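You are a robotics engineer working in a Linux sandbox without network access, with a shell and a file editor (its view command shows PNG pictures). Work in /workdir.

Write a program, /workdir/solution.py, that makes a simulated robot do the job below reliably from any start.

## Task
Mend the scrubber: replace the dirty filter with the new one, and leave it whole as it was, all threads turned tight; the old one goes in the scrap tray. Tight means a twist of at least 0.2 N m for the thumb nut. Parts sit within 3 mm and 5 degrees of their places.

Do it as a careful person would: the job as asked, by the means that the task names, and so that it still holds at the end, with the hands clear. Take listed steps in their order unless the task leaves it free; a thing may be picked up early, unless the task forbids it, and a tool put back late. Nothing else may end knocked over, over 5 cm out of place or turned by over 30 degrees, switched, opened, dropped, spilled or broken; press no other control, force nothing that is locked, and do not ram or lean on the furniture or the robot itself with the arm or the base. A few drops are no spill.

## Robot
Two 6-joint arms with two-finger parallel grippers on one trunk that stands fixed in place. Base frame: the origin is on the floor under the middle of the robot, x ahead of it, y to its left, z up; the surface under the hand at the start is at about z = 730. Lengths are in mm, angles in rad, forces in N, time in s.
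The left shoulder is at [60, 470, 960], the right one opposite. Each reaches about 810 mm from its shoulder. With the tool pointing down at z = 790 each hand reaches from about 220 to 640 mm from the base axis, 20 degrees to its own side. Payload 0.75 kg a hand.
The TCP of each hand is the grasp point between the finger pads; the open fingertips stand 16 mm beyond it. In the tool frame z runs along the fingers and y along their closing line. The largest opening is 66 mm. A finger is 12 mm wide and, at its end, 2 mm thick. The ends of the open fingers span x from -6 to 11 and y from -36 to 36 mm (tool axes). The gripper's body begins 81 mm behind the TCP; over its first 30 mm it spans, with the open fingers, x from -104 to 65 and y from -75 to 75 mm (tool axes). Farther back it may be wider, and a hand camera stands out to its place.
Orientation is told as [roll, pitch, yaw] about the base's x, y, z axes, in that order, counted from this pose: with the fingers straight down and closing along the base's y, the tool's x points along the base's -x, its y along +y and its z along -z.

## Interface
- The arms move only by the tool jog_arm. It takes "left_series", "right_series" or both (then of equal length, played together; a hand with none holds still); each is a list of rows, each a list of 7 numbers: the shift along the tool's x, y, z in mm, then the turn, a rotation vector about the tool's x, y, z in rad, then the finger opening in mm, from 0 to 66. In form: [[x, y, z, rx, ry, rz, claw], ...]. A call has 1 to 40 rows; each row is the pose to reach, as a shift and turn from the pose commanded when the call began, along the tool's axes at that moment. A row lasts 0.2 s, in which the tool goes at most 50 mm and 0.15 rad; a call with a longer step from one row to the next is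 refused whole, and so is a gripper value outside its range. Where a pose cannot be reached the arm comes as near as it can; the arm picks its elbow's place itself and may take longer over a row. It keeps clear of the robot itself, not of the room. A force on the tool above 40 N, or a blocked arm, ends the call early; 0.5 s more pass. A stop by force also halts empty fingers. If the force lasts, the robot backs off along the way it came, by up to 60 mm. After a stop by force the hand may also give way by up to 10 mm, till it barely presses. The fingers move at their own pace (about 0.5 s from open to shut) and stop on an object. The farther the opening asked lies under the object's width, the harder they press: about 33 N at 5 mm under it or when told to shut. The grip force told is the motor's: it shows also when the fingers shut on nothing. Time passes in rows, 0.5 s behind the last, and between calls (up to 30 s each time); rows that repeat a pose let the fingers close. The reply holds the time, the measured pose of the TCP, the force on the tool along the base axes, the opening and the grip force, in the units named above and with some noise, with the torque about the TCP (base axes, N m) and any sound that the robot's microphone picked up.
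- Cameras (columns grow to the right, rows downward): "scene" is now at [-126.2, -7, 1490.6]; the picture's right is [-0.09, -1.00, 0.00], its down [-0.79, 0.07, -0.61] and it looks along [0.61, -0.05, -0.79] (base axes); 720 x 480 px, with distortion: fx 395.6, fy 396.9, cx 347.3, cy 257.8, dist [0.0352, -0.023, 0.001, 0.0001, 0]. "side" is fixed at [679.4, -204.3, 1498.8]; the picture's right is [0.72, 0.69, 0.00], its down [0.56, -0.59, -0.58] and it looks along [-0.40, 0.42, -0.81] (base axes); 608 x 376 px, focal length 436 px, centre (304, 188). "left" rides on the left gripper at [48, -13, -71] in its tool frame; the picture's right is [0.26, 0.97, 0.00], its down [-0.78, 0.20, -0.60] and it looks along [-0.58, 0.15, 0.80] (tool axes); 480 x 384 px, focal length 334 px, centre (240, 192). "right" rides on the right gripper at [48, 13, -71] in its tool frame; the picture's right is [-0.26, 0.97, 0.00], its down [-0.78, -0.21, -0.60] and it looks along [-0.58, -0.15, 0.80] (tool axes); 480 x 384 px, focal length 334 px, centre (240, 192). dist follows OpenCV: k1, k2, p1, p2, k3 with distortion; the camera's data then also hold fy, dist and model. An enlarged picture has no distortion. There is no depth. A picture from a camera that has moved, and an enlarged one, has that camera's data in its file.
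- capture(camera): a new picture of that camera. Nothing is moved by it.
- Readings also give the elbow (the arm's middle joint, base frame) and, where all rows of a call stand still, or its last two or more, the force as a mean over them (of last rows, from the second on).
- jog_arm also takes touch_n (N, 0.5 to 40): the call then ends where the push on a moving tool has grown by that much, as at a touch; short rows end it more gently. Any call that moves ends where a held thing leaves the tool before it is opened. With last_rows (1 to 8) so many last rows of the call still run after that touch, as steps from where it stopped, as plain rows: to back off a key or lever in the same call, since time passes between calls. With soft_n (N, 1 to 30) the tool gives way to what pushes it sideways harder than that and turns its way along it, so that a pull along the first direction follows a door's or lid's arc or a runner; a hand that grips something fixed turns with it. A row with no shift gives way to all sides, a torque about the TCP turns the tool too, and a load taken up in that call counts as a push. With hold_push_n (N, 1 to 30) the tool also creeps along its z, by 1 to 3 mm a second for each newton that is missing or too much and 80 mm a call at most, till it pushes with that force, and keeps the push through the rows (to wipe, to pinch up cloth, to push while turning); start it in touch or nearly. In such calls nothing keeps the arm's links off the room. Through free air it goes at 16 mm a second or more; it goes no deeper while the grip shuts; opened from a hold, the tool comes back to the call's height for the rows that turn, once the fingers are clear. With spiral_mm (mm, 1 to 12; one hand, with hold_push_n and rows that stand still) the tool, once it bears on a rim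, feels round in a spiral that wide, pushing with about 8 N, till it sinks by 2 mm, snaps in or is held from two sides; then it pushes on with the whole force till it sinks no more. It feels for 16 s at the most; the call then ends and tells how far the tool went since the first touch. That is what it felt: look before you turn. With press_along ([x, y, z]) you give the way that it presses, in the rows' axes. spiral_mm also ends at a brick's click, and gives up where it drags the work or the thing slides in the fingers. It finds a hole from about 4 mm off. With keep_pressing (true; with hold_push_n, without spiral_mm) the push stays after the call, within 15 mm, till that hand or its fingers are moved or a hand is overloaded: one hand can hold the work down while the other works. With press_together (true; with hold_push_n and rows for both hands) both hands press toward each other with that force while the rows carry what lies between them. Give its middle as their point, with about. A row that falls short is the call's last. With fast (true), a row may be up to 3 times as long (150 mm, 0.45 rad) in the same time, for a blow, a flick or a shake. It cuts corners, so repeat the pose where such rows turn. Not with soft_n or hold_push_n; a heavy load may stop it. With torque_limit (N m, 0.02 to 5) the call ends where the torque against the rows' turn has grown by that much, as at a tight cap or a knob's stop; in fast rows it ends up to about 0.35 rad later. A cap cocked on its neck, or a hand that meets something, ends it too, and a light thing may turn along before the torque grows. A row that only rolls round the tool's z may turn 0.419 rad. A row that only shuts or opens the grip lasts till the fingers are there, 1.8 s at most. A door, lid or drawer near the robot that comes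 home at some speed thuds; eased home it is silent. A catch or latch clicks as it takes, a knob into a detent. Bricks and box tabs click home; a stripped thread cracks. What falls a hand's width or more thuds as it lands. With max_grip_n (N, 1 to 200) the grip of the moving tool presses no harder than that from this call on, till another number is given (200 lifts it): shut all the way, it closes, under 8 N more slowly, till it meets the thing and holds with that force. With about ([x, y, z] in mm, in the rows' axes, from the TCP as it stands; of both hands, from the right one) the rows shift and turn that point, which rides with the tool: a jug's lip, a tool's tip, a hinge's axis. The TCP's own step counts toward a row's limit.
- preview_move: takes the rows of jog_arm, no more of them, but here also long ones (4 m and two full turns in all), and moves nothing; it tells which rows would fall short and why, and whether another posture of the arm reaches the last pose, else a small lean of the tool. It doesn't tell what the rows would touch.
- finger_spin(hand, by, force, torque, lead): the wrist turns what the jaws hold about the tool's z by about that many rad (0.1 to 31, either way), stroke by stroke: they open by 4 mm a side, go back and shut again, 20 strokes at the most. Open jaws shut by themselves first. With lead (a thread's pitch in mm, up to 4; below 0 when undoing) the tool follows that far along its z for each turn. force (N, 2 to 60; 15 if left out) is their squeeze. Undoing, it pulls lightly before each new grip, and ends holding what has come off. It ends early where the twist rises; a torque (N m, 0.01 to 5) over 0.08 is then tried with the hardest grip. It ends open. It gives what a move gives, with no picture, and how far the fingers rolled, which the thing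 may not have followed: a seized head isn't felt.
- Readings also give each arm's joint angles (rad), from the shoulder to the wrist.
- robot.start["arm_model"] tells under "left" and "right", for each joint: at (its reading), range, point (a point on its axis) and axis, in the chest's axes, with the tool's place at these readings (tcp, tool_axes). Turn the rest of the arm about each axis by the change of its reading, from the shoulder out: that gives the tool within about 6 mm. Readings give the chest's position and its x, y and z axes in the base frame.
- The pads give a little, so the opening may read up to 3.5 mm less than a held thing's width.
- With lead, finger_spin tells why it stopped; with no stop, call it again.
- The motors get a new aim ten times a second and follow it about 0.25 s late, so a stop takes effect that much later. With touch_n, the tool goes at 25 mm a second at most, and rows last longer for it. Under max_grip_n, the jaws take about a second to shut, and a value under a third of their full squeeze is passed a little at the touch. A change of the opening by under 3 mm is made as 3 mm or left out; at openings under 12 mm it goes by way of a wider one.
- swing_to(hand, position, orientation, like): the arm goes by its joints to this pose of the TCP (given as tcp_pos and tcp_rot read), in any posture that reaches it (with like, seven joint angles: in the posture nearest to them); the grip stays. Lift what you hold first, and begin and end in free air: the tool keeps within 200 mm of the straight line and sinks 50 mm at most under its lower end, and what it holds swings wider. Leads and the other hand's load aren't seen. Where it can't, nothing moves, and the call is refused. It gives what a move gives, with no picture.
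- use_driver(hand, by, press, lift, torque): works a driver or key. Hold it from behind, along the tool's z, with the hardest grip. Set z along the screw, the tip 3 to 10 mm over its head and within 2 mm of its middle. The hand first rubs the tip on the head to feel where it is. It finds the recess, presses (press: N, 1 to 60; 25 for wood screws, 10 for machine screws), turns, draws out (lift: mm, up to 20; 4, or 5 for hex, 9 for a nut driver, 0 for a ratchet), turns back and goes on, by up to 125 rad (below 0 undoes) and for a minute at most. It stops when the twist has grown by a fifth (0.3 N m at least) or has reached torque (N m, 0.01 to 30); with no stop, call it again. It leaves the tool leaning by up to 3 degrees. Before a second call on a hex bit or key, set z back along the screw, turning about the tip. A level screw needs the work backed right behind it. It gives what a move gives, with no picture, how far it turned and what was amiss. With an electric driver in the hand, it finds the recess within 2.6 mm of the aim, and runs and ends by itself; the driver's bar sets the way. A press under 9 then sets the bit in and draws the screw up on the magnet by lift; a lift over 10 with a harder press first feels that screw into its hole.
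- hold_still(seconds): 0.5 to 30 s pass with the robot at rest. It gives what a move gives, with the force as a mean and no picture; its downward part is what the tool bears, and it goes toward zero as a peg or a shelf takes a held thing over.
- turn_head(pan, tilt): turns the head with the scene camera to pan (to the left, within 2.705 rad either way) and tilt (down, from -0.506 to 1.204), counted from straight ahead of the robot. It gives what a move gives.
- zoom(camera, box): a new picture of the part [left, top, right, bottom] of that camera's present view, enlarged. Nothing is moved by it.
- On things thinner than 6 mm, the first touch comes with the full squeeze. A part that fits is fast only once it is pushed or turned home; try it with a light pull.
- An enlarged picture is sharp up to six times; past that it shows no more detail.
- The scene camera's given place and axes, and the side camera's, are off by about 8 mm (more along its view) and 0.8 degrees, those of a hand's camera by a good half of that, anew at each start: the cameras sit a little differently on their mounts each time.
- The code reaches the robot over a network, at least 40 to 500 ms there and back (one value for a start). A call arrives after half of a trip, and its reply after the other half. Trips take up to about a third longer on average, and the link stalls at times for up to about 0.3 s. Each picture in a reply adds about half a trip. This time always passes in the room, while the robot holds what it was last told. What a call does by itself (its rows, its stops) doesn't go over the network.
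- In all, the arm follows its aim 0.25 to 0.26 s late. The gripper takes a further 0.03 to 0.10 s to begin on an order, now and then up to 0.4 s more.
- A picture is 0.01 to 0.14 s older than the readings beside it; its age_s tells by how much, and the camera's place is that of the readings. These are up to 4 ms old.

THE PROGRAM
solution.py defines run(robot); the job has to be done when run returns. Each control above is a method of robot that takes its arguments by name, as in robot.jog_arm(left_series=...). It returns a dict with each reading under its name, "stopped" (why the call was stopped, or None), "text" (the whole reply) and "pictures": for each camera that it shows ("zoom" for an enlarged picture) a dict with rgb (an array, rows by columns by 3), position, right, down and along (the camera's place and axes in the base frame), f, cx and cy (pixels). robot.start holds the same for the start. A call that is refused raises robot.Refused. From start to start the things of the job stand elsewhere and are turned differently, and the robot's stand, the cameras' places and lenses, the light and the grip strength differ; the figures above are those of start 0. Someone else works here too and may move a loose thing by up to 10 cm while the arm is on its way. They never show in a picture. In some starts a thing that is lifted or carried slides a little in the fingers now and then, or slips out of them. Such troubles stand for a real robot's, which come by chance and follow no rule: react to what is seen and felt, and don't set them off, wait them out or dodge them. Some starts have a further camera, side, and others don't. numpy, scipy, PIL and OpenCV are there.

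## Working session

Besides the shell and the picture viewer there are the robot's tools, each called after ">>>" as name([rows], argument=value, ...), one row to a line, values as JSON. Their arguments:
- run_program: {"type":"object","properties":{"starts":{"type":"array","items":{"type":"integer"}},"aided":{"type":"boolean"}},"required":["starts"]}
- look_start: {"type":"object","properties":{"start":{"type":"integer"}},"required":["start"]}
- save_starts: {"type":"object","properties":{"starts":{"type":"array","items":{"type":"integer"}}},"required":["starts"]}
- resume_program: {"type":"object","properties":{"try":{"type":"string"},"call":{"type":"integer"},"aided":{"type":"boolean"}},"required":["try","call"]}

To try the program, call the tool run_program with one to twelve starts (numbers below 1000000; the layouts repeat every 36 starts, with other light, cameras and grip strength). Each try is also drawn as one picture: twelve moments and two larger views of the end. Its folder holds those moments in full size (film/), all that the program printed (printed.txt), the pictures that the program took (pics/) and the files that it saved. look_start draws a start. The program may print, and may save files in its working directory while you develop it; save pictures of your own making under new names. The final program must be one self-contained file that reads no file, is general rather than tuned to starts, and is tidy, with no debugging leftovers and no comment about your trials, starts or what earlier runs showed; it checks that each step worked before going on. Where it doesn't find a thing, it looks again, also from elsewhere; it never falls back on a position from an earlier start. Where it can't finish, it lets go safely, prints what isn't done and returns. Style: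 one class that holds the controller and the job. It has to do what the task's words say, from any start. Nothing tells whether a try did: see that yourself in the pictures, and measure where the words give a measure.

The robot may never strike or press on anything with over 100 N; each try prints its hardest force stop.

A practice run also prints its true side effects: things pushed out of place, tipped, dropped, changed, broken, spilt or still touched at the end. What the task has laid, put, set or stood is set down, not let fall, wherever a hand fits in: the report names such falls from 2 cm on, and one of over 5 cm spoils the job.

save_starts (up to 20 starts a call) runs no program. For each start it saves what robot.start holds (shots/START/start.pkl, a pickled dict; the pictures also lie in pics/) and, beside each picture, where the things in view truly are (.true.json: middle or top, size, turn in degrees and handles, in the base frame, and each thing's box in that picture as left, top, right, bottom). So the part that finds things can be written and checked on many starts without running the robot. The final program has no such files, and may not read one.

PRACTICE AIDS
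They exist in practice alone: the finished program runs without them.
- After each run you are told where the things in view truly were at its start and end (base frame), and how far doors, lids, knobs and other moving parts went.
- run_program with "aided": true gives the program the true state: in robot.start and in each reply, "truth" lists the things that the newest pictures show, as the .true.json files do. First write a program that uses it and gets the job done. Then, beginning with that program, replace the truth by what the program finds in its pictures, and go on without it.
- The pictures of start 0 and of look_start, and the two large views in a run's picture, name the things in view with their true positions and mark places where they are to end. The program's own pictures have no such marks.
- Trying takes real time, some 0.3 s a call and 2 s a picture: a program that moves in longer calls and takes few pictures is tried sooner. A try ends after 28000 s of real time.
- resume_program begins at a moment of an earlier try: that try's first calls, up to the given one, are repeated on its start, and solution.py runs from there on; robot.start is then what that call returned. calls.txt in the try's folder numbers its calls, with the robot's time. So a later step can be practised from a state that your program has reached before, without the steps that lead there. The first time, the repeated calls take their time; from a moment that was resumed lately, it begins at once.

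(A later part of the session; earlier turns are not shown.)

```bash
cd /workdir/dev; cat ctl.py
```

```text
JOINTS = [0, 1, 3, 4, 5, 6]
PLAY = np.array([2.5, 20, 5, 2.5, 4, 3]) * 1e-3
DEAD = np.array([0.6, 1.5, 2.0, 1.5, 1.5, 2.5]) * 1e-3
SHOULDER = np.eye(6)[1]
BEND = 0.36
TIP = 16.3


def finger_corners(gap, side, back):
    """The four corners of a finger's cross section, so far behind its tip (tool frame)."""
    inner, outer = gap / 2 + 0.092 * back, gap / 2 + 2.2 + 0.42 * back
    return np.array([(x, side * y, TIP - back) for x in (-1.64 - 0.343 * back, 8.08 + 0.206 * back) for y in (inner, outer)])


def hand_points(gap):
    """Points on the fingers and on the underside of the gripper's body (tool frame)."""
    body = grid(84, 75, 12).reshape(-1, 3) + (-20, 0, -81)
    body[body[:, 0] < -50, 2] -= 14
    return np.vstack([body] + [finger_corners(gap, side, back) for side in (-1, 1) for back in range(0, 81, 8)])


def finger_edges(gap):
    """The fingers' outline as their camera sees it, with the background on the left of each tangent."""
    rows = []
    for side in (-1, 1):
        tip = finger_corners(gap, side, 0)
        for a, b, n in ((finger_corners(gap, side, 32)[0], tip[0], 20), (tip[0], tip[2], 10), (tip[3], finger_corners(gap, side, 16)[3], 16)):
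            rows += [[*(a + (b - a) * t), *(side * (b - a) / np.linalg.norm(b - a))] for t in np.linspace(0.12, 0.9, n)]
    return np.array(rows)


def camera_mount(picture, told, gap):
    """How a hand's camera truly sits on its mount, found from the outline of the black fingers."""
    edges = finger_edges(gap)
    grey = np.sqrt(picture['rgb'].astype(np.float32).max(2))
    dark = dict(picture, rgb=np.repeat(np.clip(grey, 0, 10.5)[..., None] * 24, 3, 2))
    rng, best, spread = np.random.default_rng(0), np.zeros((1, 3)), np.array([4.5, 3.5, 5.0])
    for blur in (10, 7, 5, 3.5, 2.5, 1.5):
        soft = cv2.GaussianBlur(dark['rgb'][..., 0], (0, 0), blur / 1.5)
        offsets = best[rng.integers(len(best), size=2500)] + rng.normal(size=(2500, 3)) * (spread if blur == 10 else blur / 5)
        points = (edges[:, :3] - told[:3, 3] - offsets[:, None]) @ told[:3, :3]
        uv = pixels(picture, points)
        along = pixels(picture, points + 0.1 * edges[:, 3:] @ told[:3, :3]) - uv
        normal = along[..., ::-1] * (1, -1) / np.linalg.norm(along, axis=2, keepdims=True) * blur
        a, b = (cv2.remap(soft, (uv + k * normal).astype(np.float32), None, cv2.INTER_LINEAR, borderMode=cv2.BORDER_REPLICATE) for k in (-1, 1))
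        best = offsets[np.argsort(-(b - a).mean(1))[:40]]
    guess = inv(frame(told[:3, :3], told[:3, 3] + best[0]))
    return inv(refine(dark, guess, edges, guess, np.repeat([5, 0.006], 3), (4, 3, 2, 2)).pose)


class Job:
    """Controls the robot and mends the scrubber.

    A step that goes wrong raises InterruptedError and is taken up again; RuntimeError gives the job up.
    """

    def __init__(self, robot):
        self.robot, self.reply = robot, robot.start
        self.things = catalogue()
        self.scrubber, self.tray, self.old, self.new, self.cartridge, self.fan, *self.nuts = self.things
        self.layers = [self.old, self.cartridge, self.fan]
        self.nuts[0].stud, self.nuts[1].stud = -STUD, STUD
        # The state: for each arm the errors of six joints and of its camera's mount, then the scrubber's x, y, z and yaw.
        arm_doubts = [0.02, 0.04, 0.06, 0.06, 0.06, 0.08, 0.4, 0.4, 0.4, 0.005, 0.005, 0.005]
        self.state = np.r_[np.zeros(26), TABLE + 9, 0]
        self.doubt = np.diag(np.r_[arm_doubts, arm_doubts, 12, 12, 3, 0.03] ** 2)
        self.arms = self.left, self.right = self.arm_from_model('left', 1, 0), self.arm_from_model('right', -1, 12)
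        self.scene, self.camera_shifts, self.stud_shift = None, {}, 0j

    # The arms

    def arm_from_model(self, hand, side, index):
        model, chest = self.reply['arm_model'][hand], np.array(self.reply['chest position'])
        axes, at = np.array(model['axis'])[JOINTS], np.array(model['at'])[JOINTS]
        points = np.array(model['point'])[JOINTS] + chest
        upper, fore = points[2] - points[1], points[4] - points[2]
        told = np.array([[0.256 * side, -0.776, -0.577], [0.967, 0.2055 * side, 0.153 * side], [0, -0.597, 0.803]])
        told = frame(Rotation.from_matrix(told).as_matrix(), (48, -12.8 * side, -71))
        return SimpleNamespace(
            hand=hand, side=side, index=index, at=at, q=at.copy(), aim=at.copy(), gap=66.0, points=points,
            limits=np.array(model['range'])[JOINTS], axes=axes / np.linalg.norm(axes, axis=1)[:, None],
            home=frame(Rotation.from_matrix(np.array(model['tool_axes']).T).as_matrix(), model['tcp'] + chest),
            straight=at[2] - np.arccos(upper @ fore / np.linalg.norm(upper) / np.linalg.norm(fore)),
            load=None, held=None, opening=66.0, sighted=at.copy(), told_mount=told,
            mount=camera_mount(self.reply['pictures'][hand], told, self.reply[hand + '_finger_gap']))

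    def call(self, name, **arguments):
        reply = getattr(self.robot, name)(**arguments)
        if 'left_tcp_pos' in reply:
            self.reply = reply
            for arm in self.arms:
                turned = Rotation.from_euler('xyz', self.read(arm, 'tcp_rot')).as_matrix()
                arm.q = self.joints_for(arm, frame(turned, self.read(arm, 'tcp_pos')) @ hanging(0),
                                        np.array(self.read(arm, 'joint angles'))[JOINTS], 0.001)
        return reply

    def read(self, arm, name):
        return self.reply[f'{arm.hand}_{name}']

    def joints_for(self, arm, read, angles, doubt):
        """Joint angles made finer by the tool's pose that was read with them."""
        pose, slope = self.forward(arm, angles)
        weight = np.repeat([1 / 0.2, 1 / 0.001], 3)
        slope = slope * weight[:, None]
        return angles + np.linalg.solve(slope.T @ slope + np.eye(6) / doubt ** 2, slope.T @ (misfit(read, pose) * weight))

    def forward(self, arm, q):
        """The tool's pose at these joint angles, and its slope with each of them."""
        chain, lines = np.eye(4), []
        for point, axis, rotation in zip(arm.points, arm.axes, turn(arm.axes * (q - arm.at)[:, None])):
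            lines.append((apply(chain, point), chain[:3, :3] @ axis))
            chain = chain @ frame(rotation, point - rotation @ point)
        pose = chain @ arm.home
        points, axes = np.array(lines).transpose(1, 0, 2)
        return pose, np.c_[np.cross(axes, pose[:3, 3] - points), axes].T

    def bias(self, arm):
        return self.state[arm.index:arm.index + 6]

    def tool(self, arm, q=None):
        """Where the tool truly is at these joint readings."""
        return self.forward(arm, (arm.q if q is None else q) + self.bias(arm))[0]

    def deviation(self, arm, goal, q):
        """The way from the fingertips at these joint readings to those of the goal, and their slope with each joint."""
        pose, slope = self.forward(arm, q + self.bias(arm))
        slope[:3] += np.cross(slope[3:].T, TIP * pose[:3, 2]).T
        return misfit(goal @ shift(z=TIP), pose @ shift(z=TIP)), slope

    def inverse(self, arm, goal, q):
        """Joint readings near q for the goal; the elbow stays bent, and where the arm is too short the tool leans outward."""
        weight = np.repeat([1.0, 20.0], 3)
        low, high = arm.limits[:, 0] + 0.045, arm.limits[:, 1] - 0.045
        low[2], low[5], high[5] = arm.straight + BEND - self.bias(arm)[2] / 2, -9, 9
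        q = np.clip(q, low, high)
        for _ in range(40):
            off, slope = self.deviation(arm, goal, q)
            step = lsq_linear(np.r_[slope * weight[:, None], 0.3 * np.eye(6)], np.r_[off * weight, np.zeros(6)],
                              (np.maximum(low - q, -0.3), np.minimum(high - q, 0.3)), 'bvls').x
            q = q + step
            if abs(step).max() < 2e-5:
                break
        return q

    def posture(self, arm, goal):
        """Joint readings for a goal anywhere over the table."""
        way = goal[:2, 3] - arm.points[0, :2]
        first = arm.home[:2, 3] - arm.points[0, :2]
        swing = np.arctan2(way[1], way[0]) - np.arctan2(first[1], first[0])
        q = arm.at + np.r_[swing * arm.axes[0, 2], 0, 0, 0, 0, (yaw_of(goal) - yaw_of(arm.home) - swing) * arm.axes[5, 2]]
        q[5] = wrapped(q[5])
        q = self.inverse(arm, goal, q)
        q[5] = np.clip(wrapped(q[5]), *(arm.limits[5] * 0.98))
        return q

    def play_rows(self, arm, aims, **options):
        """Sends aims (poses from the present command), split where they are too far apart for a row."""
        poses = [np.eye(4)]
        for aim in aims:
            start, way = poses[-1], misfit(aim, poses[-1])
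            longest = 0.14 if way[:5] @ way[:5] > 1e-12 else 0.41
            count = int(max(np.linalg.norm(way[:3]) / 45, np.linalg.norm(way[3:]) / longest)) + 1
            poses += [nudged(start, way * (i + 1) / count) for i in range(count)]
        for i in range(0, len(poses) - 1, 40):
            part = [inv(poses[i]) @ pose for pose in poses[i + 1:i + 41]]
            rows = np.round([[*p[:3, 3], *turn_of(p[:3, :3]), arm.gap] for p in part], 4).tolist()
            stopped = self.call('jog_arm', **{arm.hand + '_series': rows}, **options)['stopped']
            if stopped:
                arm.aim = arm.q + SHOULDER * PLAY / 2
            if arm.load and self.read(arm, 'finger_gap') < arm.load.width - 9:
                thing = self.release(arm)
                thing.lost = True
                raise InterruptedError(f'the {thing.name} slipped out of the hand')
            if stopped and 'touch_n' not in options:
                raise InterruptedError(f'the {arm.hand} hand was stopped')
            if stopped:
                return False
        return True

    def drive(self, arm, path, pressing=False, **options):
        """Runs through joint readings; each joint is led by the play of its friction so that it keeps to them."""
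        before, mark, lead, aims = arm.q, arm.q, arm.aim - arm.q, []
        origin = inv(self.forward(arm, arm.aim)[0])
        for q in path:
            moved = abs(q - mark) > DEAD
            lead, mark = np.where(moved, np.sign(q - mark) * PLAY, lead), np.where(moved, q, mark)
            aims.append(origin @ self.forward(arm, q + lead)[0])
        if not self.play_rows(arm, aims + aims[-1:], **options):
            return False
        arm.aim = path[-1] + lead
        if not pressing:
            slid = np.sign(lead) * (arm.q - before) > 0.003
            arm.aim = arm.q + np.clip(np.where(slid, lead, arm.aim - arm.q), -PLAY, PLAY)
        return True

    def move(self, arm, *goals, pace=22.0, **options):
        """Takes the tool along straight lines through the goals, at so many mm a row."""
        path = [arm.q]
        for goal in goals:
            first, last = path[-1], self.posture(arm, goal)
            start, end = self.tool(arm, first)[:3, 3], self.tool(arm, last)[:3, 3]
            count = int(max(np.linalg.norm(end - start) / pace, abs(last - first).max() / 0.12)) + 1
            for t in np.arange(1, count + 1) / count:
                q = first + t * (last - first)
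                path.append(self.inverse(arm, frame(self.tool(arm, q)[:3, :3], start + t * (end - start)), q))
            path.append(last)
        return self.drive(arm, path[1:-1], **options)

    def bear(self, arm, share):
        """Leads the shoulder downward by this share of its play (over 1, the hand presses), and eases the other joints."""
        aim = arm.q + np.where(SHOULDER, share * PLAY, np.clip(arm.aim - arm.q, -PLAY, PLAY))
        if abs(aim - arm.aim).max() > 0.004:
            self.play_rows(arm, [inv(self.forward(arm, arm.aim)[0]) @ self.forward(arm, aim)[0]])
            arm.aim = aim

    def downward(self, arm, q):
        """The turn of the shoulder that lowers the tool by a mm."""
        return SHOULDER / -self.forward(arm, q)[1][2, 1]

    def lift(self, arm, z):
        """Raises the tool to at least about this height, by the shoulder alone."""
        for _ in range(3):
            if (way := z - self.tool(arm)[2, 3]) > 2:
                self.drive(arm, [arm.q - self.downward(arm, arm.q) * way * share for share in (0.5, 1)])

    def lower(self, arm, goal):
        """Goes down toward a goal that may lie a little beyond a touch: the soft arm then presses with a few newtons."""
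        self.move(arm, goal, pace=3, pressing=True, touch_n=25)

    def dab(self, arm, goal, depth, yaw):
        """Presses down through the goal by the shoulder alone, which keeps best to its way."""
        q = self.posture(arm, goal)
        down = self.downward(arm, q)
        self.settle(arm, self.tool(arm, q - 8 * down), 2, 3, 0.03, 0.02)
        self.bear(arm, 0.3)
        above = max((q - arm.q)[1] / down[1], 0)
        self.settle(arm, self.tool(arm, q - above * down), 0.45, 6, yaw, 0.025)
        self.drive(arm, [arm.q + down * way for way in np.linspace(1, above + depth, 8)], pressing=True)

    def travel(self, arm, goal):
        """Goes to the goal over the top of all that stands on the way."""
        tool, (x, y, z) = self.tool(arm), self.state[24:27]
        if np.linalg.norm(goal[:2, 3] - tool[:2, 3]) < 40 and abs(self.posture(arm, goal)[5] - arm.q[5]) < 0.3:
            return self.move(arm, goal, pace=14)
        passes = np.linalg.norm(np.linspace(tool[:2, 3], goal[:2, 3]) - (x, y), axis=1).min() < 130
        safe = z + (138 if passes else 80)
        up, over = ([shift(z=safe - pose[2, 3]) @ pose] if pose[2, 3] < safe - 4 else [] for pose in (tool, goal))
        return self.move(arm, *up, *over, goal)

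    def rest(self, arm):
        """Takes the hand aside, out of the way of the other hand and of the cameras."""
        goal = hanging(0, arm.points[0] + (240, -110 * arm.side, 0))
        goal[2, 3] = TABLE + 270
        if np.linalg.norm(goal[:3, 3] - self.tool(arm)[:3, 3]) > 50:
            self.travel(arm, goal)

    def shortfall(self, arm, goal):
        """By about how many mm the goal is out of the arm's reach."""
        off = misfit(goal, self.tool(arm, self.posture(arm, goal)))
        return max(np.linalg.norm(off[:3]) + 250 * np.linalg.norm(off[3:]) - 4, 0)

    def settle(self, arm, goal, across=0.8, height=1.5, yaw=0.008, lean=0.025):
        """Brings the tool to the goal, at the last without the elbow; tells whether it got there.

        Every move scatters, and the more so the straighter the arm is.
        """
        q = self.posture(arm, goal)
        goal, bend, gain, pushed = self.tool(arm, q), q[2] - arm.straight, 0.85, 0.0
        across, height = max(across, 0.5 / bend), max(height, 1.25 / bend)
        for _ in range(12):
            off, slope = self.deviation(arm, goal, arm.q)
            before, lift = arm.q, abs(off[2]) > height
            if np.linalg.norm(off[:3]) > 18 or np.hypot(*off[3:5]) > lean or abs(off[5]) > 0.1:
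                self.move(arm, goal, pace=8)
            elif np.hypot(*off[:2]) > across or lift or abs(off[5]) > yaw:
                weight = np.array([3, 3, 3 * lift, 60, 60, 200])
                slope = slope * weight[:, None] * [1, lift, 0, 1, 1, 1]
                step = gain * np.linalg.solve(slope.T @ slope + np.eye(6) * 400, slope.T @ (off * weight))
                self.drive(arm, [arm.q + step / 2, arm.q + step])
                gain = max(0.85 * gain, 0.5)
            else:
                return True
            pushed = pushed - off[2] if off[2] < -height and arm.q[1] < before[1] + 0.003 else 0
            if pushed > 25:
                arm.aim = arm.aim + 0.7 * pushed * self.downward(arm, arm.q)
                self.bear(arm, 0)
                break
        return False

    def grip(self, arm, gap, force=200):
        arm.gap = gap
        self.play_rows(arm, [np.eye(4)], max_grip_n=force)
        return self.read(arm, 'finger_gap')

    def release(self, arm):
        """Notes that the hand's load is loose from now on, where the hand had it."""
        thing, arm.load = arm.load, None
        thing.pose = self.tool(arm) @ arm.held
        return thing

    def roll(self, arm, to):
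        """Turns the last joint alone to this reading."""
        by = to - arm.q[5]
        count = int(abs(by) / 0.4) + 1
        self.play_rows(arm, [level(-by * (i + 1) / count) for i in range(count)])
        arm.aim[5] = arm.q[5]
```

```bash
cd /workdir/dev; cat eye.py cat.py devmain.py
```

```text
    # The eyes

    def mount(self, arm, state=None):
        return nudged(arm.mount, (self.state if state is None else state)[arm.index + 6:arm.index + 12])

    def eye(self, arm, q, state):
        return self.forward(arm, q + state[arm.index:arm.index + 6])[0] @ self.mount(arm, state)

    def masked(self, picture, *clouds):
        """A copy of the picture without the parts that these clouds of points (camera's frame) cover."""
        mask = np.zeros(picture['rgb'].shape[:2], np.uint8)
        for cloud in clouds:
            cv2.fillConvexPoly(mask, cv2.convexHull(pixels(picture, cloud).astype(np.int32)), 1)
        mask = cv2.dilate(mask, np.ones((7, 7), np.uint8)) > 0
        return {**picture, 'mask': mask | picture.get('mask', False), 'field': None}

    def snap(self, arm):
        """A picture of a hand's camera, with the joint readings at it and the fingers masked."""
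        picture = dict(self.call('capture', camera=arm.hand)['pictures'][arm.hand])
        picture['q'] = self.joints_for(arm, camera_of(picture) @ inv(arm.told_mount), arm.q, 0.002)
        picture['eye'] = self.eye(arm, picture['q'], self.state)
        fingers = [np.vstack([finger_corners(self.read(arm, 'finger_gap'), side, back) for back in (0, 60)]) for side in (-1, 1)]
        return self.masked(picture, *(apply(inv(arm.mount), finger) for finger in fingers))

    def overview(self, camera, plane, half_sides):
        """An enlarged picture of a level area, from the scene camera or the side camera."""
        whole = self.scene if camera == 'scene' else self.robot.start['pictures'][camera]
        corners = np.array([(x * half_sides[0], y * half_sides[1], z) for x in (-1, 1) for y in (-1, 1) for z in (0, 60)])
        uv = np.clip(pixels(whole, apply(inv(camera_of(whole)) @ plane, corners)), 0, whole['rgb'].shape[1::-1])
        box = [int(edge) for edge in (*uv.min(0), *uv.max(0))]
        picture = dict(self.call('zoom', camera=camera, box=box)['pictures']['zoom'])
        picture['eye'] = shift(*self.camera_shifts.get(camera, ())) @ camera_of(picture)
        return picture

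    def view(self, arm, pose, height, swing=0.0):
        """Brings a hand's camera to look at a place, from the side of the arm's shoulder but for the swing."""
        self.rest(self.right if arm is self.left else self.left)
        way = pose[:2, 3] - arm.points[0, :2]
        yaw, back = np.arctan2(way[1], way[0]) + swing, max(30, np.linalg.norm(way) - 560)
        self.travel(arm, hanging(yaw, (*pose[:2, 3] - back * np.array([np.cos(yaw), np.sin(yaw)]), self.state[26] + height)))

    def shape_of(self, thing):
        if thing is not self.scrubber:
            return thing.shape
        solids, marks, z = list(thing.shape['solids']), thing.shape['marks'], self.stack_top([])
        for layer in self.layers:
            solids += [(*solid[:4], solid[4] + z, solid[5] + z) for solid in layer.shape['solids']]
            marks, z = [(*layer.window, layer.height + z)], z + layer.height
        for nut in self.nuts:
            if nut.stud:
                solids += [(nut.stud, *solid[1:4], solid[4] + z + nut.rise, solid[5] + z + nut.rise) for solid in nut.shape['solids']]
                marks = marks + [(nut.stud, *mark[1:4], mark[4] + z + nut.rise) for mark in nut.shape['marks']]
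        solids += [(*disc(3, x), z, STUD_TOP - 1) for x in (-STUD, STUD) if x not in [nut.stud for nut in self.nuts]]
        return dict(solids=solids, marks=marks)

    def stack_top(self, layers):
        return self.scrubber.shape['solids'][-1][5] + sum(layer.height for layer in layers)

    def on_stack(self, x=0.0, z=0.0):
        return self.scrubber.pose @ shift(x, 0, self.stack_top(self.layers) + z)

    def note_scrubber(self, state):
        self.state, self.scrubber.pose = state, level(state[27], state[24:27])

    def sight(self, arm, picture=None):
        """Finds the scrubber as it should be, and learns its place and the arm's errors; tells whether it was there."""
        picture = picture or self.snap(arm)
        if arm.load:
            picture = self.masked(picture, apply(inv(self.mount(arm)) @ arm.held, skin(arm.load)))
        drift, stretched = np.zeros(len(self.state)), abs(arm.q - arm.sighted)[1:3].max()
        drift[arm.index:arm.index + 6], drift[24:] = 0.0006 + 0.01 * stretched * np.array([0, 1, 1, 0, 0.5, 0]), (0.5, 0.5, 0, 0.005)
        arm.sighted = arm.q
        self.doubt += np.diag(drift ** 2)

        def expected(state):
            return inv(self.eye(arm, picture['q'], state)) @ level(state[27], state[24:27])

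        def slopes(state):
            pose = expected(state)
            return np.array([misfit(expected(state + 1e-4 * unit), pose) for unit in np.eye(len(state))]).T / 1e-4

        guess, slope = expected(self.state), slopes(self.state)
        axes = np.kron(np.eye(2), guess[:3, :3])
        spread = np.sqrt(np.diag(axes.T @ slope @ self.doubt @ slope.T @ axes)) + np.repeat([1.5, 0.008], 3)
        if spread[:2].max() > 15 and self.fan in self.layers:
            guess[:3, 3] = coloured_spots(picture, guess, (130, 130), self.scrubber, 1)[0][1][:3, 3]
            spread = np.minimum(spread, (8, 8, 14, 1, 1, 1))
        fit = locate(picture, guess, self.shape_of(self.scrubber), spread, self.scrubber.share + 0.15)
        noise = 4 * inv(fit.firmness + np.eye(6) * 1e-3) + np.diag(np.repeat([0.3, 0.003], 3) ** 2)
        state = self.state
        for _ in range(3):
            slope = slopes(state)
            error, weight = misfit(fit.pose, expected(state)) + slope @ (state - self.state), inv(slope @ self.doubt @ slope.T + noise)
            gain = self.doubt @ slope.T @ weight
            state = self.state + gain @ error
        self.surprise = error @ weight @ error
        if fit.share < self.scrubber.share or self.surprise > 50:
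            return False
        self.doubt -= gain @ slope @ self.doubt
        self.note_scrubber(state)
        return True

    def sight_again(self):
        """Looks at the scrubber from other sides, ready to find it shifted; tells whether it was there."""
        for swing in (0, 1.2, -1.2):
            self.view(self.left, self.scrubber.pose, 150, swing)
            if self.sight(self.left):
                return True
            self.doubt[24:, 24:] += np.diag([6, 6, 0, 0.06]) ** 2
        return False

    def look(self, arm, thing, spread):
        """Finds a loose thing near its noted pose with a hand's camera; tells whether it was there."""
        picture = self.snap(arm)
        if thing is self.tray and self.old.pose is not None:
            picture = self.masked(picture, apply(inv(picture['eye']) @ self.old.pose, skin(self.old)))
        guess, spread = inv(picture['eye']) @ thing.pose, (*spread[:5], 0.001 if thing.round else spread[5])
        fit = locate(picture, guess, thing.shape, spread, thing.share + 0.1)
        thing.lost = fit.share < thing.share or np.square(misfit(inv(guess) @ fit.pose, np.eye(4)) / spread)[:5].sum() > 22
        if not thing.lost:
            pose = picture['eye'] @ fit.pose
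            thing.pose = level(yaw_of(pose), pose[:3, 3]) if tilt_of(pose) < 0.04 else pose
            if thing.round and abs(pose[2, 3] - self.state[26]) < 5 and not self.in_tray(pose, 0):
                thing.pose = at_height(thing, thing.pose, picture['eye'], (pose[2, 3] + 2 * self.state[26]) / 3)
        return not thing.lost

    def check_hold(self, arm, picture=None, depth_doubt=3):
        """Measures how the hand holds its load; tells whether the load could be made out."""
        picture, thing = picture or self.snap(arm), arm.load
        for slack in (1, 3):
            spread = np.array((2, 1, depth_doubt, 0.02, 0.06, 0.001) if thing.round else (4, 1.2, depth_doubt, 0.03, 0.06, 0.03))
            fit = locate(picture, inv(self.mount(arm)) @ arm.held, thing.shape, spread * (slack, 1, slack, 1, slack, 1))
            if fit.share > thing.share:
                arm.held = self.mount(arm) @ fit.pose
                return True
        self.grip(arm, 0)
        return False

    def nut_rise(self, nut):
        """How far the nut on its stud is seen to stand over the fan, or None."""
        picture = self.snap(self.left)
        self.sight(self.left, picture)
        seat = inv(picture['eye']) @ self.on_stack(nut.stud)
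        fit = locate(picture, seat @ shift(z=nut.rise), nut.shape, (0.8, 0.8, 2.5, 0.01, 0.01, 0.001))
        return (inv(seat) @ fit.pose)[2, 3] if fit.share > nut.share else None

    def spots(self, picture, thing, plane, half_sides):
        """Poses on a level area where the picture seems to show the thing, the likeliest first."""
        eye, found = picture['eye'], []
        for other in self.things:
            if other not in (thing, self.tray) and other.pose is not None and not other.lost and thing is not self.scrubber:
                for *rim, low, top in self.shape_of(other)['solids']:
                    cloud = apply(other.pose, np.vstack([ring(*rim, z, 8.0)[:, :3] for z in (low, top)]))
                    if cloud[:, 2].max() > plane[2, 3] + 6:
                        picture = self.masked(picture, apply(inv(eye), cloud))
        for score, pose in coloured_spots(picture, inv(eye) @ plane, half_sides, thing):
            if score > 0.12:
                fit = locate(picture, pose, self.shape_of(thing), (4, 4, 1, 0.005, 0.005, 0.001 if thing.round else 0.08))
                found.append(SimpleNamespace(pose=level(yaw_of(eye @ fit.pose), (eye @ fit.pose)[:3, 3]), merit=score * fit.share))
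        for spot in found:
            if thing.pose is not None and np.cos(yaw_of(spot.pose) - yaw_of(thing.pose)) < 0:
                spot.pose = spot.pose @ level(np.pi)
        return sorted(found, key=lambda spot: -spot.merit)

    def find_scrubber(self):
        """Finds the scrubber on the table, and learns the errors of both arms by it."""
        area, doubt = (shift(430, 40, self.state[26]), (250, 400)), self.doubt.copy()
        for camera, pan in (('scene', 0.05), ('side', 0.05), ('scene', 0.45), ('scene', -0.35)):
            if camera not in self.robot.start['pictures']:
                continue
            self.call('turn_head', pan=pan, tilt=0.95)
            self.scene = self.call('capture', camera='scene')['pictures']['scene']
            for spot in self.spots(self.overview(camera, *area), self.scrubber, *area):
                if spot.merit < 0.13:
                    continue
                self.doubt = doubt.copy()
                self.note_scrubber(np.r_[np.zeros(24), spot.pose[:2, 3], area[0][2, 3], wrapped(yaw_of(spot.pose) + np.pi / 2, np.pi) - np.pi / 2])
                if self.survey(self.left, (1.8, 190), (0.3, 150), (-1.3, 140)) >= 2:
                    if self.survey(self.right, (0.4, 200), (-0.3, 170)) < 2:
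                        self.survey(self.right, (1.0, 170), (0, 220))
                    return
                self.rest(self.left)
        raise RuntimeError('the scrubber was not found')

    def tune_cameras(self):
        """Learns by the scrubber how far off the fixed cameras are."""
        for camera, picture in self.overviews():
            for spot in self.spots(picture, self.scrubber, *self.board())[:1]:
                if np.linalg.norm(off := (self.scrubber.pose - spot.pose)[:3, 3]) < 45:
                    self.camera_shifts[camera] = off

    def survey(self, arm, *views):
        """Sights the scrubber from several sides and heights; tells how often it was seen."""
        seen = 0
        for swing, height in views:
            self.view(arm, self.scrubber.pose, height, swing)
            seen += self.sight(arm)
        return seen

    def board(self):
        """The middle and the half sides of the part of the board that lies before the leaflet."""
        return self.scrubber.pose @ shift(y=-45), (240, 190)

    def glance(self, *things):
        """Notes where the scene camera now sees these things; those that it does not see keep their places."""
        picture = self.overview('scene', *self.board())
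        for thing in things:
            spots = self.spots(picture, thing, *self.board())
            if spots and spots[0].merit > 0.17:
                thing.pose, thing.lost = spots[0].pose, False

    def overviews(self):
        """The fixed cameras and their pictures of the board, with the hands out of the way."""
        for arm in self.arms:
            self.rest(arm)
        for camera in ('scene', 'side'):
            if camera in self.robot.start['pictures']:
                yield camera, self.overview(camera, *self.board())

    def outlooks(self):
        """Pictures of the board, from the fixed cameras first and then from the hands."""
        yield from [picture for _, picture in self.overviews()]
        for x, y in ((0, 0), (-130, 40), (-130, -110), (0, -120), (130, -110), (130, 40)):
            place = self.scrubber.pose @ shift(x, y)
            self.view(self.nearest_arm(place), place, 180)
            yield self.snap(self.nearest_arm(place))

    def nearest_arm(self, pose):
        left, right = (np.linalg.norm(pose[:2, 3] - arm.points[0, :2]) for arm in self.arms)
        return self.left if left < max(right, 620) else self.right

    def search_stack(self, thing):
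        """Looks for a lost thing on the studs and on top of the stack; tells whether it was there."""
        arm, tips = self.left, STUD_TOP - self.stack_top(self.layers)
        self.view(arm, self.scrubber.pose, 160)
        if thing.round:
            poses = [self.on_stack(x, THREAD) for x in (-STUD, STUD) if x not in [nut.stud for nut in self.nuts]]
            poses += [spot.pose for spot in self.spots(self.snap(arm), thing, self.on_stack(), (50, 32))[:2]]
        else:
            poses = [self.on_stack(z=z) for z in (0, tips)]
        for spread in (NEAR, ASKEW):
            for pose in poses:
                thing.pose = pose
                if self.confirm(arm, thing, spread, 160):
                    x, y, z = (inv(self.on_stack()) @ thing.pose)[:3, 3]
                    if thing.round and np.hypot(abs(x) - STUD, y) < 4 and z < THREAD + 1.5:
                        thing.pose, thing.stud, thing.rise = None, int(np.sign(x)) * STUD, np.clip(z, 0, THREAD)
                    elif not thing.round and np.hypot(x, y) < 4 and z < 4:
                        thing.pose = None
                        self.layers.append(thing)
                    return True
        return False

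    def confirm(self, arm, thing, spread, height):
        """Whether a thing is seen near its noted pose from two sides."""
        self.view(arm, thing.pose, height)
        if self.look(arm, thing, spread):
            self.view(arm, thing.pose, height, 1.0)
            return self.look(arm, thing, NEAR)
        return False

    def search(self, thing):
        """Finds a thing that is not where it was noted."""
        last = thing.pose
        if last is not None and last[2, 3] > self.state[26] + 20 and np.linalg.norm(last[:2, 3] - self.state[24:26]) < 90:
            if self.search_stack(thing):
                return
        for picture in self.outlooks():
            for spot in self.spots(picture, thing, *self.board())[:2]:
                for spread in (FAR, ASKEW):
                    thing.pose = spot.pose
                    if self.confirm(self.nearest_arm(spot.pose), thing, spread, 110):
                        return
        raise RuntimeError(f'the {thing.name} was not found')



TABLE = 730
STUD, STUD_TOP = 36, 92
PITCH, THREAD = 1.0, 6.0
BRACKETS = (0, 68, 50, 1)
WOOD = (4.6, 0.25, 0.26)
NEAR, FAR, ASKEW = (3, 3, 3, 0.02, 0.02, 0.04), (10, 10, 5, 0.03, 0.03, 0.1), (12, 12, 10, 0.25, 0.2, 0.15)
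DABS = np.r_[0, 1.3 * np.exp(2j * np.pi * np.array([0, 3, 1, 4, 2, 5]) / 6), 2.6 * np.exp(2j * np.pi * np.arange(0, 30, 3) / 10)]
STROKE, LIGHT, PADS = 2.75, 10, 2.0
TIGHT = 0.2 + 0.045  # N m, with the friction of the last joint


def disc(r, x=0):
    return x, r, r, r


def catalogue():
    """The things of the job, each with its origin in the middle of its underside.

    An outline (x, a, b, r) is a rounded rectangle. A shape has solids (an outline between two heights) and marks (an
    outline at one height). A tone is a brightness and two tints, as logarithms and counted from the board's wood.
    A wish is the place, counted from the scrubber, where a thing is best set aside.
    """
    def thing(name, face, window, height, tone, solids, marks, share=0.5, depth=0, wish=None):
        return SimpleNamespace(name=name, face=face, window=window, height=height, tone=tone, share=share, depth=depth,
                               shape=dict(solids=solids, marks=marks), width=2 * face[2], round=face[1] == face[2],
                               wish=wish, pose=None, lost=False, stud=None, rise=0.0)

    def slab(name, window, height, depth, tone, wish):
        marks = [(*mark, height) for mark in (window, disc(3.5, -STUD), disc(3.5, STUD))]
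        return thing(name, block, window, height, tone, [(*block, 0, height)], marks, 0.5, depth, wish)

    def nut(name, wish):
        return thing(name, disc(12.5), disc(2), 13, (-0.25, 0.03, 0.76), [(*disc(12.5), 4, 13)], [(*disc(3.3), 13)], 0.3, 7.5, wish)

    block, pane, rim, orange = (0, 46, 27, 4), (0, 27, 23, 0.5), (0, 67, 51, 8), (0.04, 0.25, 0.76)
    slots = [(x, 2, 21, 0.5, 28) for x in range(-24, 25, 8)]
    return (thing('scrubber', block, disc(23), 84, orange, [(0, 56, 38, 4, 0, 4), (*block, 4, 28)], slots, 0.45),
            thing('scrap tray', rim, disc(1), 24, (-0.28, 1.0, -0.17), [(*rim, 0, 24)], [], 0.4),
            slab('dirty filter', pane, 18, 12, (0, -0.04, 0.08), (45, -135)),
            slab('new filter', pane, 18, 12, (0.8, -0.24, -0.24), (45, -135)),
            slab('cartridge', pane, 22, 14, (0, -0.24, -0.23), (-98, -112)),
            slab('fan', disc(23), 16, 10.5, orange, (-180, -112)),
            nut('left nut', (-30, -135)), nut('right nut', (-30, -90)))


def at_height(thing, pose, eye, z):
    """The pose moved along the eye's line of sight to this height: a small thing's size tells its distance badly."""
    ray = apply(pose, (0, 0, thing.height)) - eye[:3, 3]
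    return shift(*ray * (z - pose[2, 3]) / ray[2]) @ pose


def skin(thing):
    """Points round the bottom and the top of a thing."""
    return np.vstack([ring(*thing.face, z, 8.0)[:, :3] for z in (0, thing.height)])


import pickle, os, time, traceback
np.set_printoptions(precision=1, suppress=True, linewidth=200)
NAMES = {'air scrubber base': 'base', 'scrap tray': 'tray', 'scrubber fan': 'fan', 'carbon cartridge': 'cart', 'dirty filter': 'old', 'filter': 'new', 'thumb nut': 'nut'}
LOG, TRUTH, COUNT, LASTFIT, SHOWN, LINES = [], {}, [0], [None], {}, []
_locate, _print = locate, print
def print(*a): LINES.append('>>> ' + ' '.join(map(str, a))); _print('%d' % COUNT[0], *a)
def locate(picture, guess, shape, spread, *a):
    fit = _locate(picture, guess, shape, spread, *a)
    LASTFIT[0] = fit; fit.off = misfit(inv(guess) @ fit.pose, np.eye(4)) * [1, 1, 1, 57.3, 57.3, 57.3]; fit.id = len([1 for l in LOG if l[0] == 'fit'])
    LOG.append(('fit', dict(fit=vars(fit), guess=guess, shape=shape, spread=spread, call=COUNT[0], pic={k: (np.packbits(v) if k == 'mask' else v) for k, v in picture.items() if k not in ('soft', 'field', 'rgb')}), {}))
    return fit
def fs():
    f = LASTFIT[0]; return '#%d %.2f %s' % (f.id, f.share, f.off)
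def ps(p): return '%s y%.0f t%.1f' % (p[:3, 3], np.degrees(yaw_of(p)), np.degrees(tilt_of(p)))
D = [1, 1, 1, 57.3, 57.3, 57.3]
class Dev(Job):
    depth = 0
    def say(self, *a): LINES.append(' '.join(map(str, ('%d t%.0f' % (COUNT[0], self.reply['time']), *a))))
    def call(self, name, **arguments):
        reply = super().call(name, **arguments); COUNT[0] += 1
        LOG.append((name, arguments, {k: v for k, v in reply.items() if k != 'pictures'}))
        if reply.get('stopped'): self.say('STOP', reply['stopped'].replace('stopped in ', '').replace('the force on the tool changed by as much as was asked', 'touch').split('; the commanded')[0][:150])
        for w in ('thud', 'crack', 'click'):
            if w in reply.get('text', ''): self.say('SOUND', w)
        if reply.get('truth'): self.truths(reply['truth'])
        if self.reply['time'] > CAP: raise SystemError('cap')
        return reply
    def truths(self, truth):
        out = []
        for n, short in NAMES.items():
            now = [(*map(int, t['centre']), int(t['yaw']), int(t['tilt'])) for t in truth if t['name'] == n]
            new = [v for v in now if not any(abs(np.subtract(v, w)).max() <= 1 for w in SHOWN.get(n, []))]
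            if new: out.append('%s %s' % (short, ' '.join(','.join(map(str, v)) for v in new))); SHOWN[n] = now if len(now) > 1 or short != 'nut' else (SHOWN.get(n, []) + now)[-2:]
        if out: self.say('   TRUE', '; '.join(out))
    def sight(self, arm, *a, **k):
        r = super().sight(arm, *a, **k)
        self.say('sight', arm.hand, r, fs(), 's%.0f' % self.surprise, self.state[24:27], '%.1f' % np.degrees(self.state[27]), np.round(self.bias(arm) * 1e3).astype(int), (inv(self.on_stack()) @ self.load_pose(arm))[:3, 3] if arm.load else ''); return r
    def look(self, arm, thing, *a, **k):
        r = super().look(arm, thing, *a, **k); self.say('look', arm.hand, thing.name, r, fs(), ps(thing.pose)); return r
    def check_hold(self, arm, *a, **k):
        r = super().check_hold(arm, *a, **k); off = self.hold_for(arm.load) @ arm.held
        self.say('hold', arm.load.name, r, fs(), misfit(off, np.eye(4)) * D); return r
    def nut_rise(self, nut):
        r = super().nut_rise(nut); self.say('rise', r if r is None else round(r, 2), 'exp %.2f' % nut.rise, fs()); return r
    def spots(self, picture, thing, *a):
        r = super().spots(picture, thing, *a); self.say('spots', thing.name, '; '.join('%.2f %s' % (s.merit, ps(s.pose)) for s in r)); return r
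    def plan_grasp(self, thing):
        r = super().plan_grasp(thing); self.say('plan', thing.name, r[0].hand, r[1], r[2][:3, 3], ps(thing.pose)); return r
    def free_place(self, arm, *a):
        r = super().free_place(arm, *a); self.say('place', arm.load.name, ps(r)); return r
    def settle(self, arm, goal, *a, **k):
        n = COUNT[0]; self.depth += 1
        try: r = super().settle(arm, goal, *a, **k)
        finally: self.depth -= 1
        if COUNT[0] > n: self.say('settle', COUNT[0] - n, r, misfit(goal, self.tool(arm)) * D)
        return r
    def move(self, arm, *goals, **k):
        r = super().move(arm, *goals, **k)
        if not self.depth and k.get('pace', 22) < 7: self.say('move', 'press' * k.get('pressing', 0), self.tool(arm)[:3, 3], misfit(goals[-1], self.tool(arm)) * D, self.read(arm, 'wrist_force'))
        return r
    def lift(self, arm, z):
        n = COUNT[0]; super().lift(arm, z); self.say('lift', COUNT[0] - n, '%.1f' % (self.tool(arm)[2, 3] - z))
    def wrench(self, nut):
        r = super().wrench(nut); self.say('wrench %.3f' % r); return r
    def dab(self, arm, goal, *a):
        super().dab(arm, goal, *a); self.say('dab', misfit(goal, self.tool(arm)) * D, self.read(arm, 'wrist_force'), 'h %.1f' % self.height_on_studs(arm))
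    def play_rows(self, arm, aims, **k):
        r = super().play_rows(arm, aims, **k)
        if all(abs(a[:3, 3]).max() < 1e-9 for a in aims) and arm.gap < 20: self.say('roll', 'J7 %.3f' % arm.q[5], 'gap', self.read(arm, 'finger_gap'), self.read(arm, 'grasp_force'), 'F', self.read(arm, 'wrist_force'), 'M', self.read(arm, 'moment')[2], self.tool(arm)[:3, 3])
        return r
    def steps(self):
        out = []
        for i, (name, step) in list(enumerate(super().steps()))[FIRST:LAST + 1]:
            def wrapped_step(i=i, name=name, step=step):
                self.say('=====', i, name)
                pickle.dump((COUNT[0], {k: v for k, v in vars(self).items() if k != 'robot'}), open('ck_%d_%d.pkl' % (i, COUNT[0]), 'wb'))
                return step()
            out.append((name, wrapped_step))
        return out
def run(robot):
    if RESUME:
        j = Dev.__new__(Dev); COUNT[0], d = pickle.load(open(RESUME, 'rb')); vars(j).update(d); j.robot = robot
    else:
        j = Dev(robot); j.truths(robot.start.get('truth', []))
    try: j.run()
    except Exception: print(traceback.format_exc())
    finally:
        print('t', j.reply['time'], 'cpu %.0f' % time.process_time())
        pickle.dump(LOG, open('log.pkl', 'wb')); open('trace.txt', 'w').write('\n'.join(LINES) + '\n')
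```

```bash
cd /workdir/dev; grep -h "STOP" ../runs/020_*/trace.txt | cut -c1-200; cat tr.sh raw.py tw.py; ./tr.sh 020_start85 600 640
```

```text
659 t988 STOP row 14 (left hand): the held thing left the tool
582 t917 STOP row 14 (left hand): the held thing left the tool
600 t949 STOP row 5 (left hand): the held thing left the tool
762 t1184 STOP row 9 (left hand): the held thing left the tool
306 t501 STOP row 6 (left hand): the held thing left the tool
446 t748 STOP row 20 (left hand): the held thing left the tool
533 t876 STOP row 8 (left hand): touch
668 t1096 STOP row 10 (left hand): the held thing left the tool
497 t826 STOP row 10 (left hand): the held thing left the tool
586 t972 STOP row 14 (left hand): the held thing left the tool
611 t1027 STOP row 14 (left hand): the held thing left the tool
635 t1078 STOP row 13 (left hand): the held thing left the tool
658 t1127 STOP row 11 (left hand): the held thing left the tool
87 t156 STOP row 8 (left hand): the force on the tool passed its limit at 51 N (the readings are from after the stop)
559 t966 STOP row 14 (left hand): the held thing left the tool
185 t313 STOP row 14 (left hand): the held thing left the tool
624 t906 STOP row 14 (left hand): the held thing left the tool
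298 t476 STOP row 6 (left hand): the held thing left the tool
815 t1294 STOP row 8 (left hand): the held thing left the tool
829 t1320 STOP row 8 (left hand): the held thing left the tool
#!/bin/bash
# tr.sh run from to : trace lines between call numbers
awk -v a=$2 -v b=$3 '{ if ($1 ~ /^[0-9]+$/) c=$1; if (c>=a && c<=b) print }' /workdir/runs/$1*/trace.txt | sed 's/  */ /g; s/\[ /[/g; s/ \]/]/g' | cut -c1-${4:-170}
from dbg import *
import sys
run,a,b=sys.argv[1],int(sys.argv[2]),int(sys.argv[3]); off=int(sys.argv[4]) if len(sys.argv)>4 else 0
L=[l for l in log(run) if l[0]!='fit']
for i,(n,arg,r) in enumerate(L,1+off):
    if a<=i<=b and n=='jog_arm':
        h='left' if 'left_series' in arg else 'right'; rows=arg[h+'_series']
        extra=[l for l in r['text'].split('\n') if not l.startswith(('left_','right_','time','chest','head','left joints','right joints'))]
        print(i,len(rows),np.round(rows[-1][:3],1),np.round(np.array(rows[-1][3:6])*1000),'q',r[h+'_joint angles'],r[h+'_tcp_pos'],r[h+'_wrist_force'],' | '.join(extra)[:200])
import sys,re,glob
for run in sys.argv[1:]:
    L=open(glob.glob('/workdir/runs/%s*/trace.txt'%run)[0]).read().split('\n'); on=False; out=''; yaw=''
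    for l in L:
        if '=====' in l: on=' 9 ' in l or ' 10 ' in l
        m=re.search(r'roll J7 (\S+) gap (\S+) (\S+) .* M (\S+)',l)
        if on and m and float(m[3])>25: out+=' %d|%.1f|%d'%(round(float(m[1])*100),float(m[2])-24,round(float(m[4])*100))
        elif out and 'TRUE' not in l:
            if out.count('|')>6: print(run[-3:],l.split()[0],out)
            out=''
601 t872 TRUE nut 430,121,831,-76,0
601 t872 roll J7 -2.733 gap 25.2 7.5 F [-0.4, 1.1, 3.9] M 0.04 [435.6 122.7 846.3]
604 t875 lift 1 0.7
606 t878 sight left True #155 0.63 [0.2 0.3 -0.2 -0.1 0.2 -0.2] s1 [434.2 86.3 739.3] -90.5 [-7 6 -13 -11 8 -70] 
606 t878 rise 0.64 exp 1.63 #156 0.62 [-0.4 0.1 -1. -0.1 -0. 0.]
609 t882 settle 2 True [0.1 -0.5 -0.8 -0.1 -0. -0.]
610 t884 roll J7 2.745 gap 25.5 9.0 F [-2.0, 2.9, 1.1] M 0.05 [434.3 122.8 846.3]
612 t888 TRUE nut 430,121,830,-30,0
612 t888 roll J7 -2.738 gap 25.5 7.9 F [0.9, 0.3, 3.8] M 0.02 [435.1 123.2 844.]
615 t891 lift 1 -1.8
617 t894 sight left True #157 0.60 [-0.3 -0.2 -0.1 -0.1 0.1 0.3] s1 [434.1 86.4 739.3] -90.3 [-7 6 -13 -11 7 -70] 
617 t894 rise 0.09 exp 0.52 #158 0.61 [-0.4 0.1 -0.4 0. -0.1 -0.]
621 t899 settle 3 True [-0.4 0.1 1. -0.2 -0.2 -0.2]
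622 t901 roll J7 2.747 gap 25.2 8.7 F [-2.4, 3.3, 1.0] M 0.02 [434.8 122. 844.]
624 t906 STOP row 14 (left hand): the held thing left the tool
624 t906 TRUE base 426,87,791,-90,6; fan 423,89,820,-90,6; cart 425,88,801,-90,6; new 426,86,782,-89,6; nut 422,125,833,120,6
>>> Trying again: the left hand was stopped.
625 t907 TRUE base 427,85,788,-89,5; fan 424,85,818,-90,5; cart 426,85,799,-90,5; new 427,84,779,-89,5; nut 423,121,832,120,5
626 t910 move [442. 123.9 884.1] [1.6 -1.1 1.1 -0.2 -0.3 -0.1] [-0.6, 1.2, -2.8]
626 t910 ===== 9 tighten the left nut
629 t920 sight left False #159 0.45 [-0.7 -6.1 0.9 -0.1 0.3 1.6] s82 [434.1 86.4 739.3] -90.3 [-7 6 -13 -11 7 -70] 
630 t923 settle 1 True [-0.1 -0.4 2.1 -0.1 -0.1 -0.4]
631 t923 sight left False #160 0.46 [-0.6 -2.1 2.8 2.1 0.5 0.9] s99 [434.1 86.4 739.3] -90.3 [-7 6 -13 -11 7 -70] 
633 t930 sight left False #161 0.66 [0.1 1.5 2.8 5.1 -0.1 1.2] s433 [434.1 86.4 739.3] -90.3 [-7 6 -13 -11 7 -70] 
635 t934 sight left False #162 0.67 [0.4 1.8 2.3 5.1 -0. 1.2] s436 [434.1 86.4 739.3] -90.3 [-7 6 -13 -11 7 -70] 
637 t939 sight left False #163 0.65 [-0. 1.6 3. 4.7 -0.4 1.1] s310 [434.1 86.4 739.3] -90.3 [-7 6 -13 -11 7 -70] 
>>> Stopped because the scrubber does not look as it should. Not done: tighten the left nut; tighten the right nut; check the work.
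>>> t 945.9 cpu 42
```

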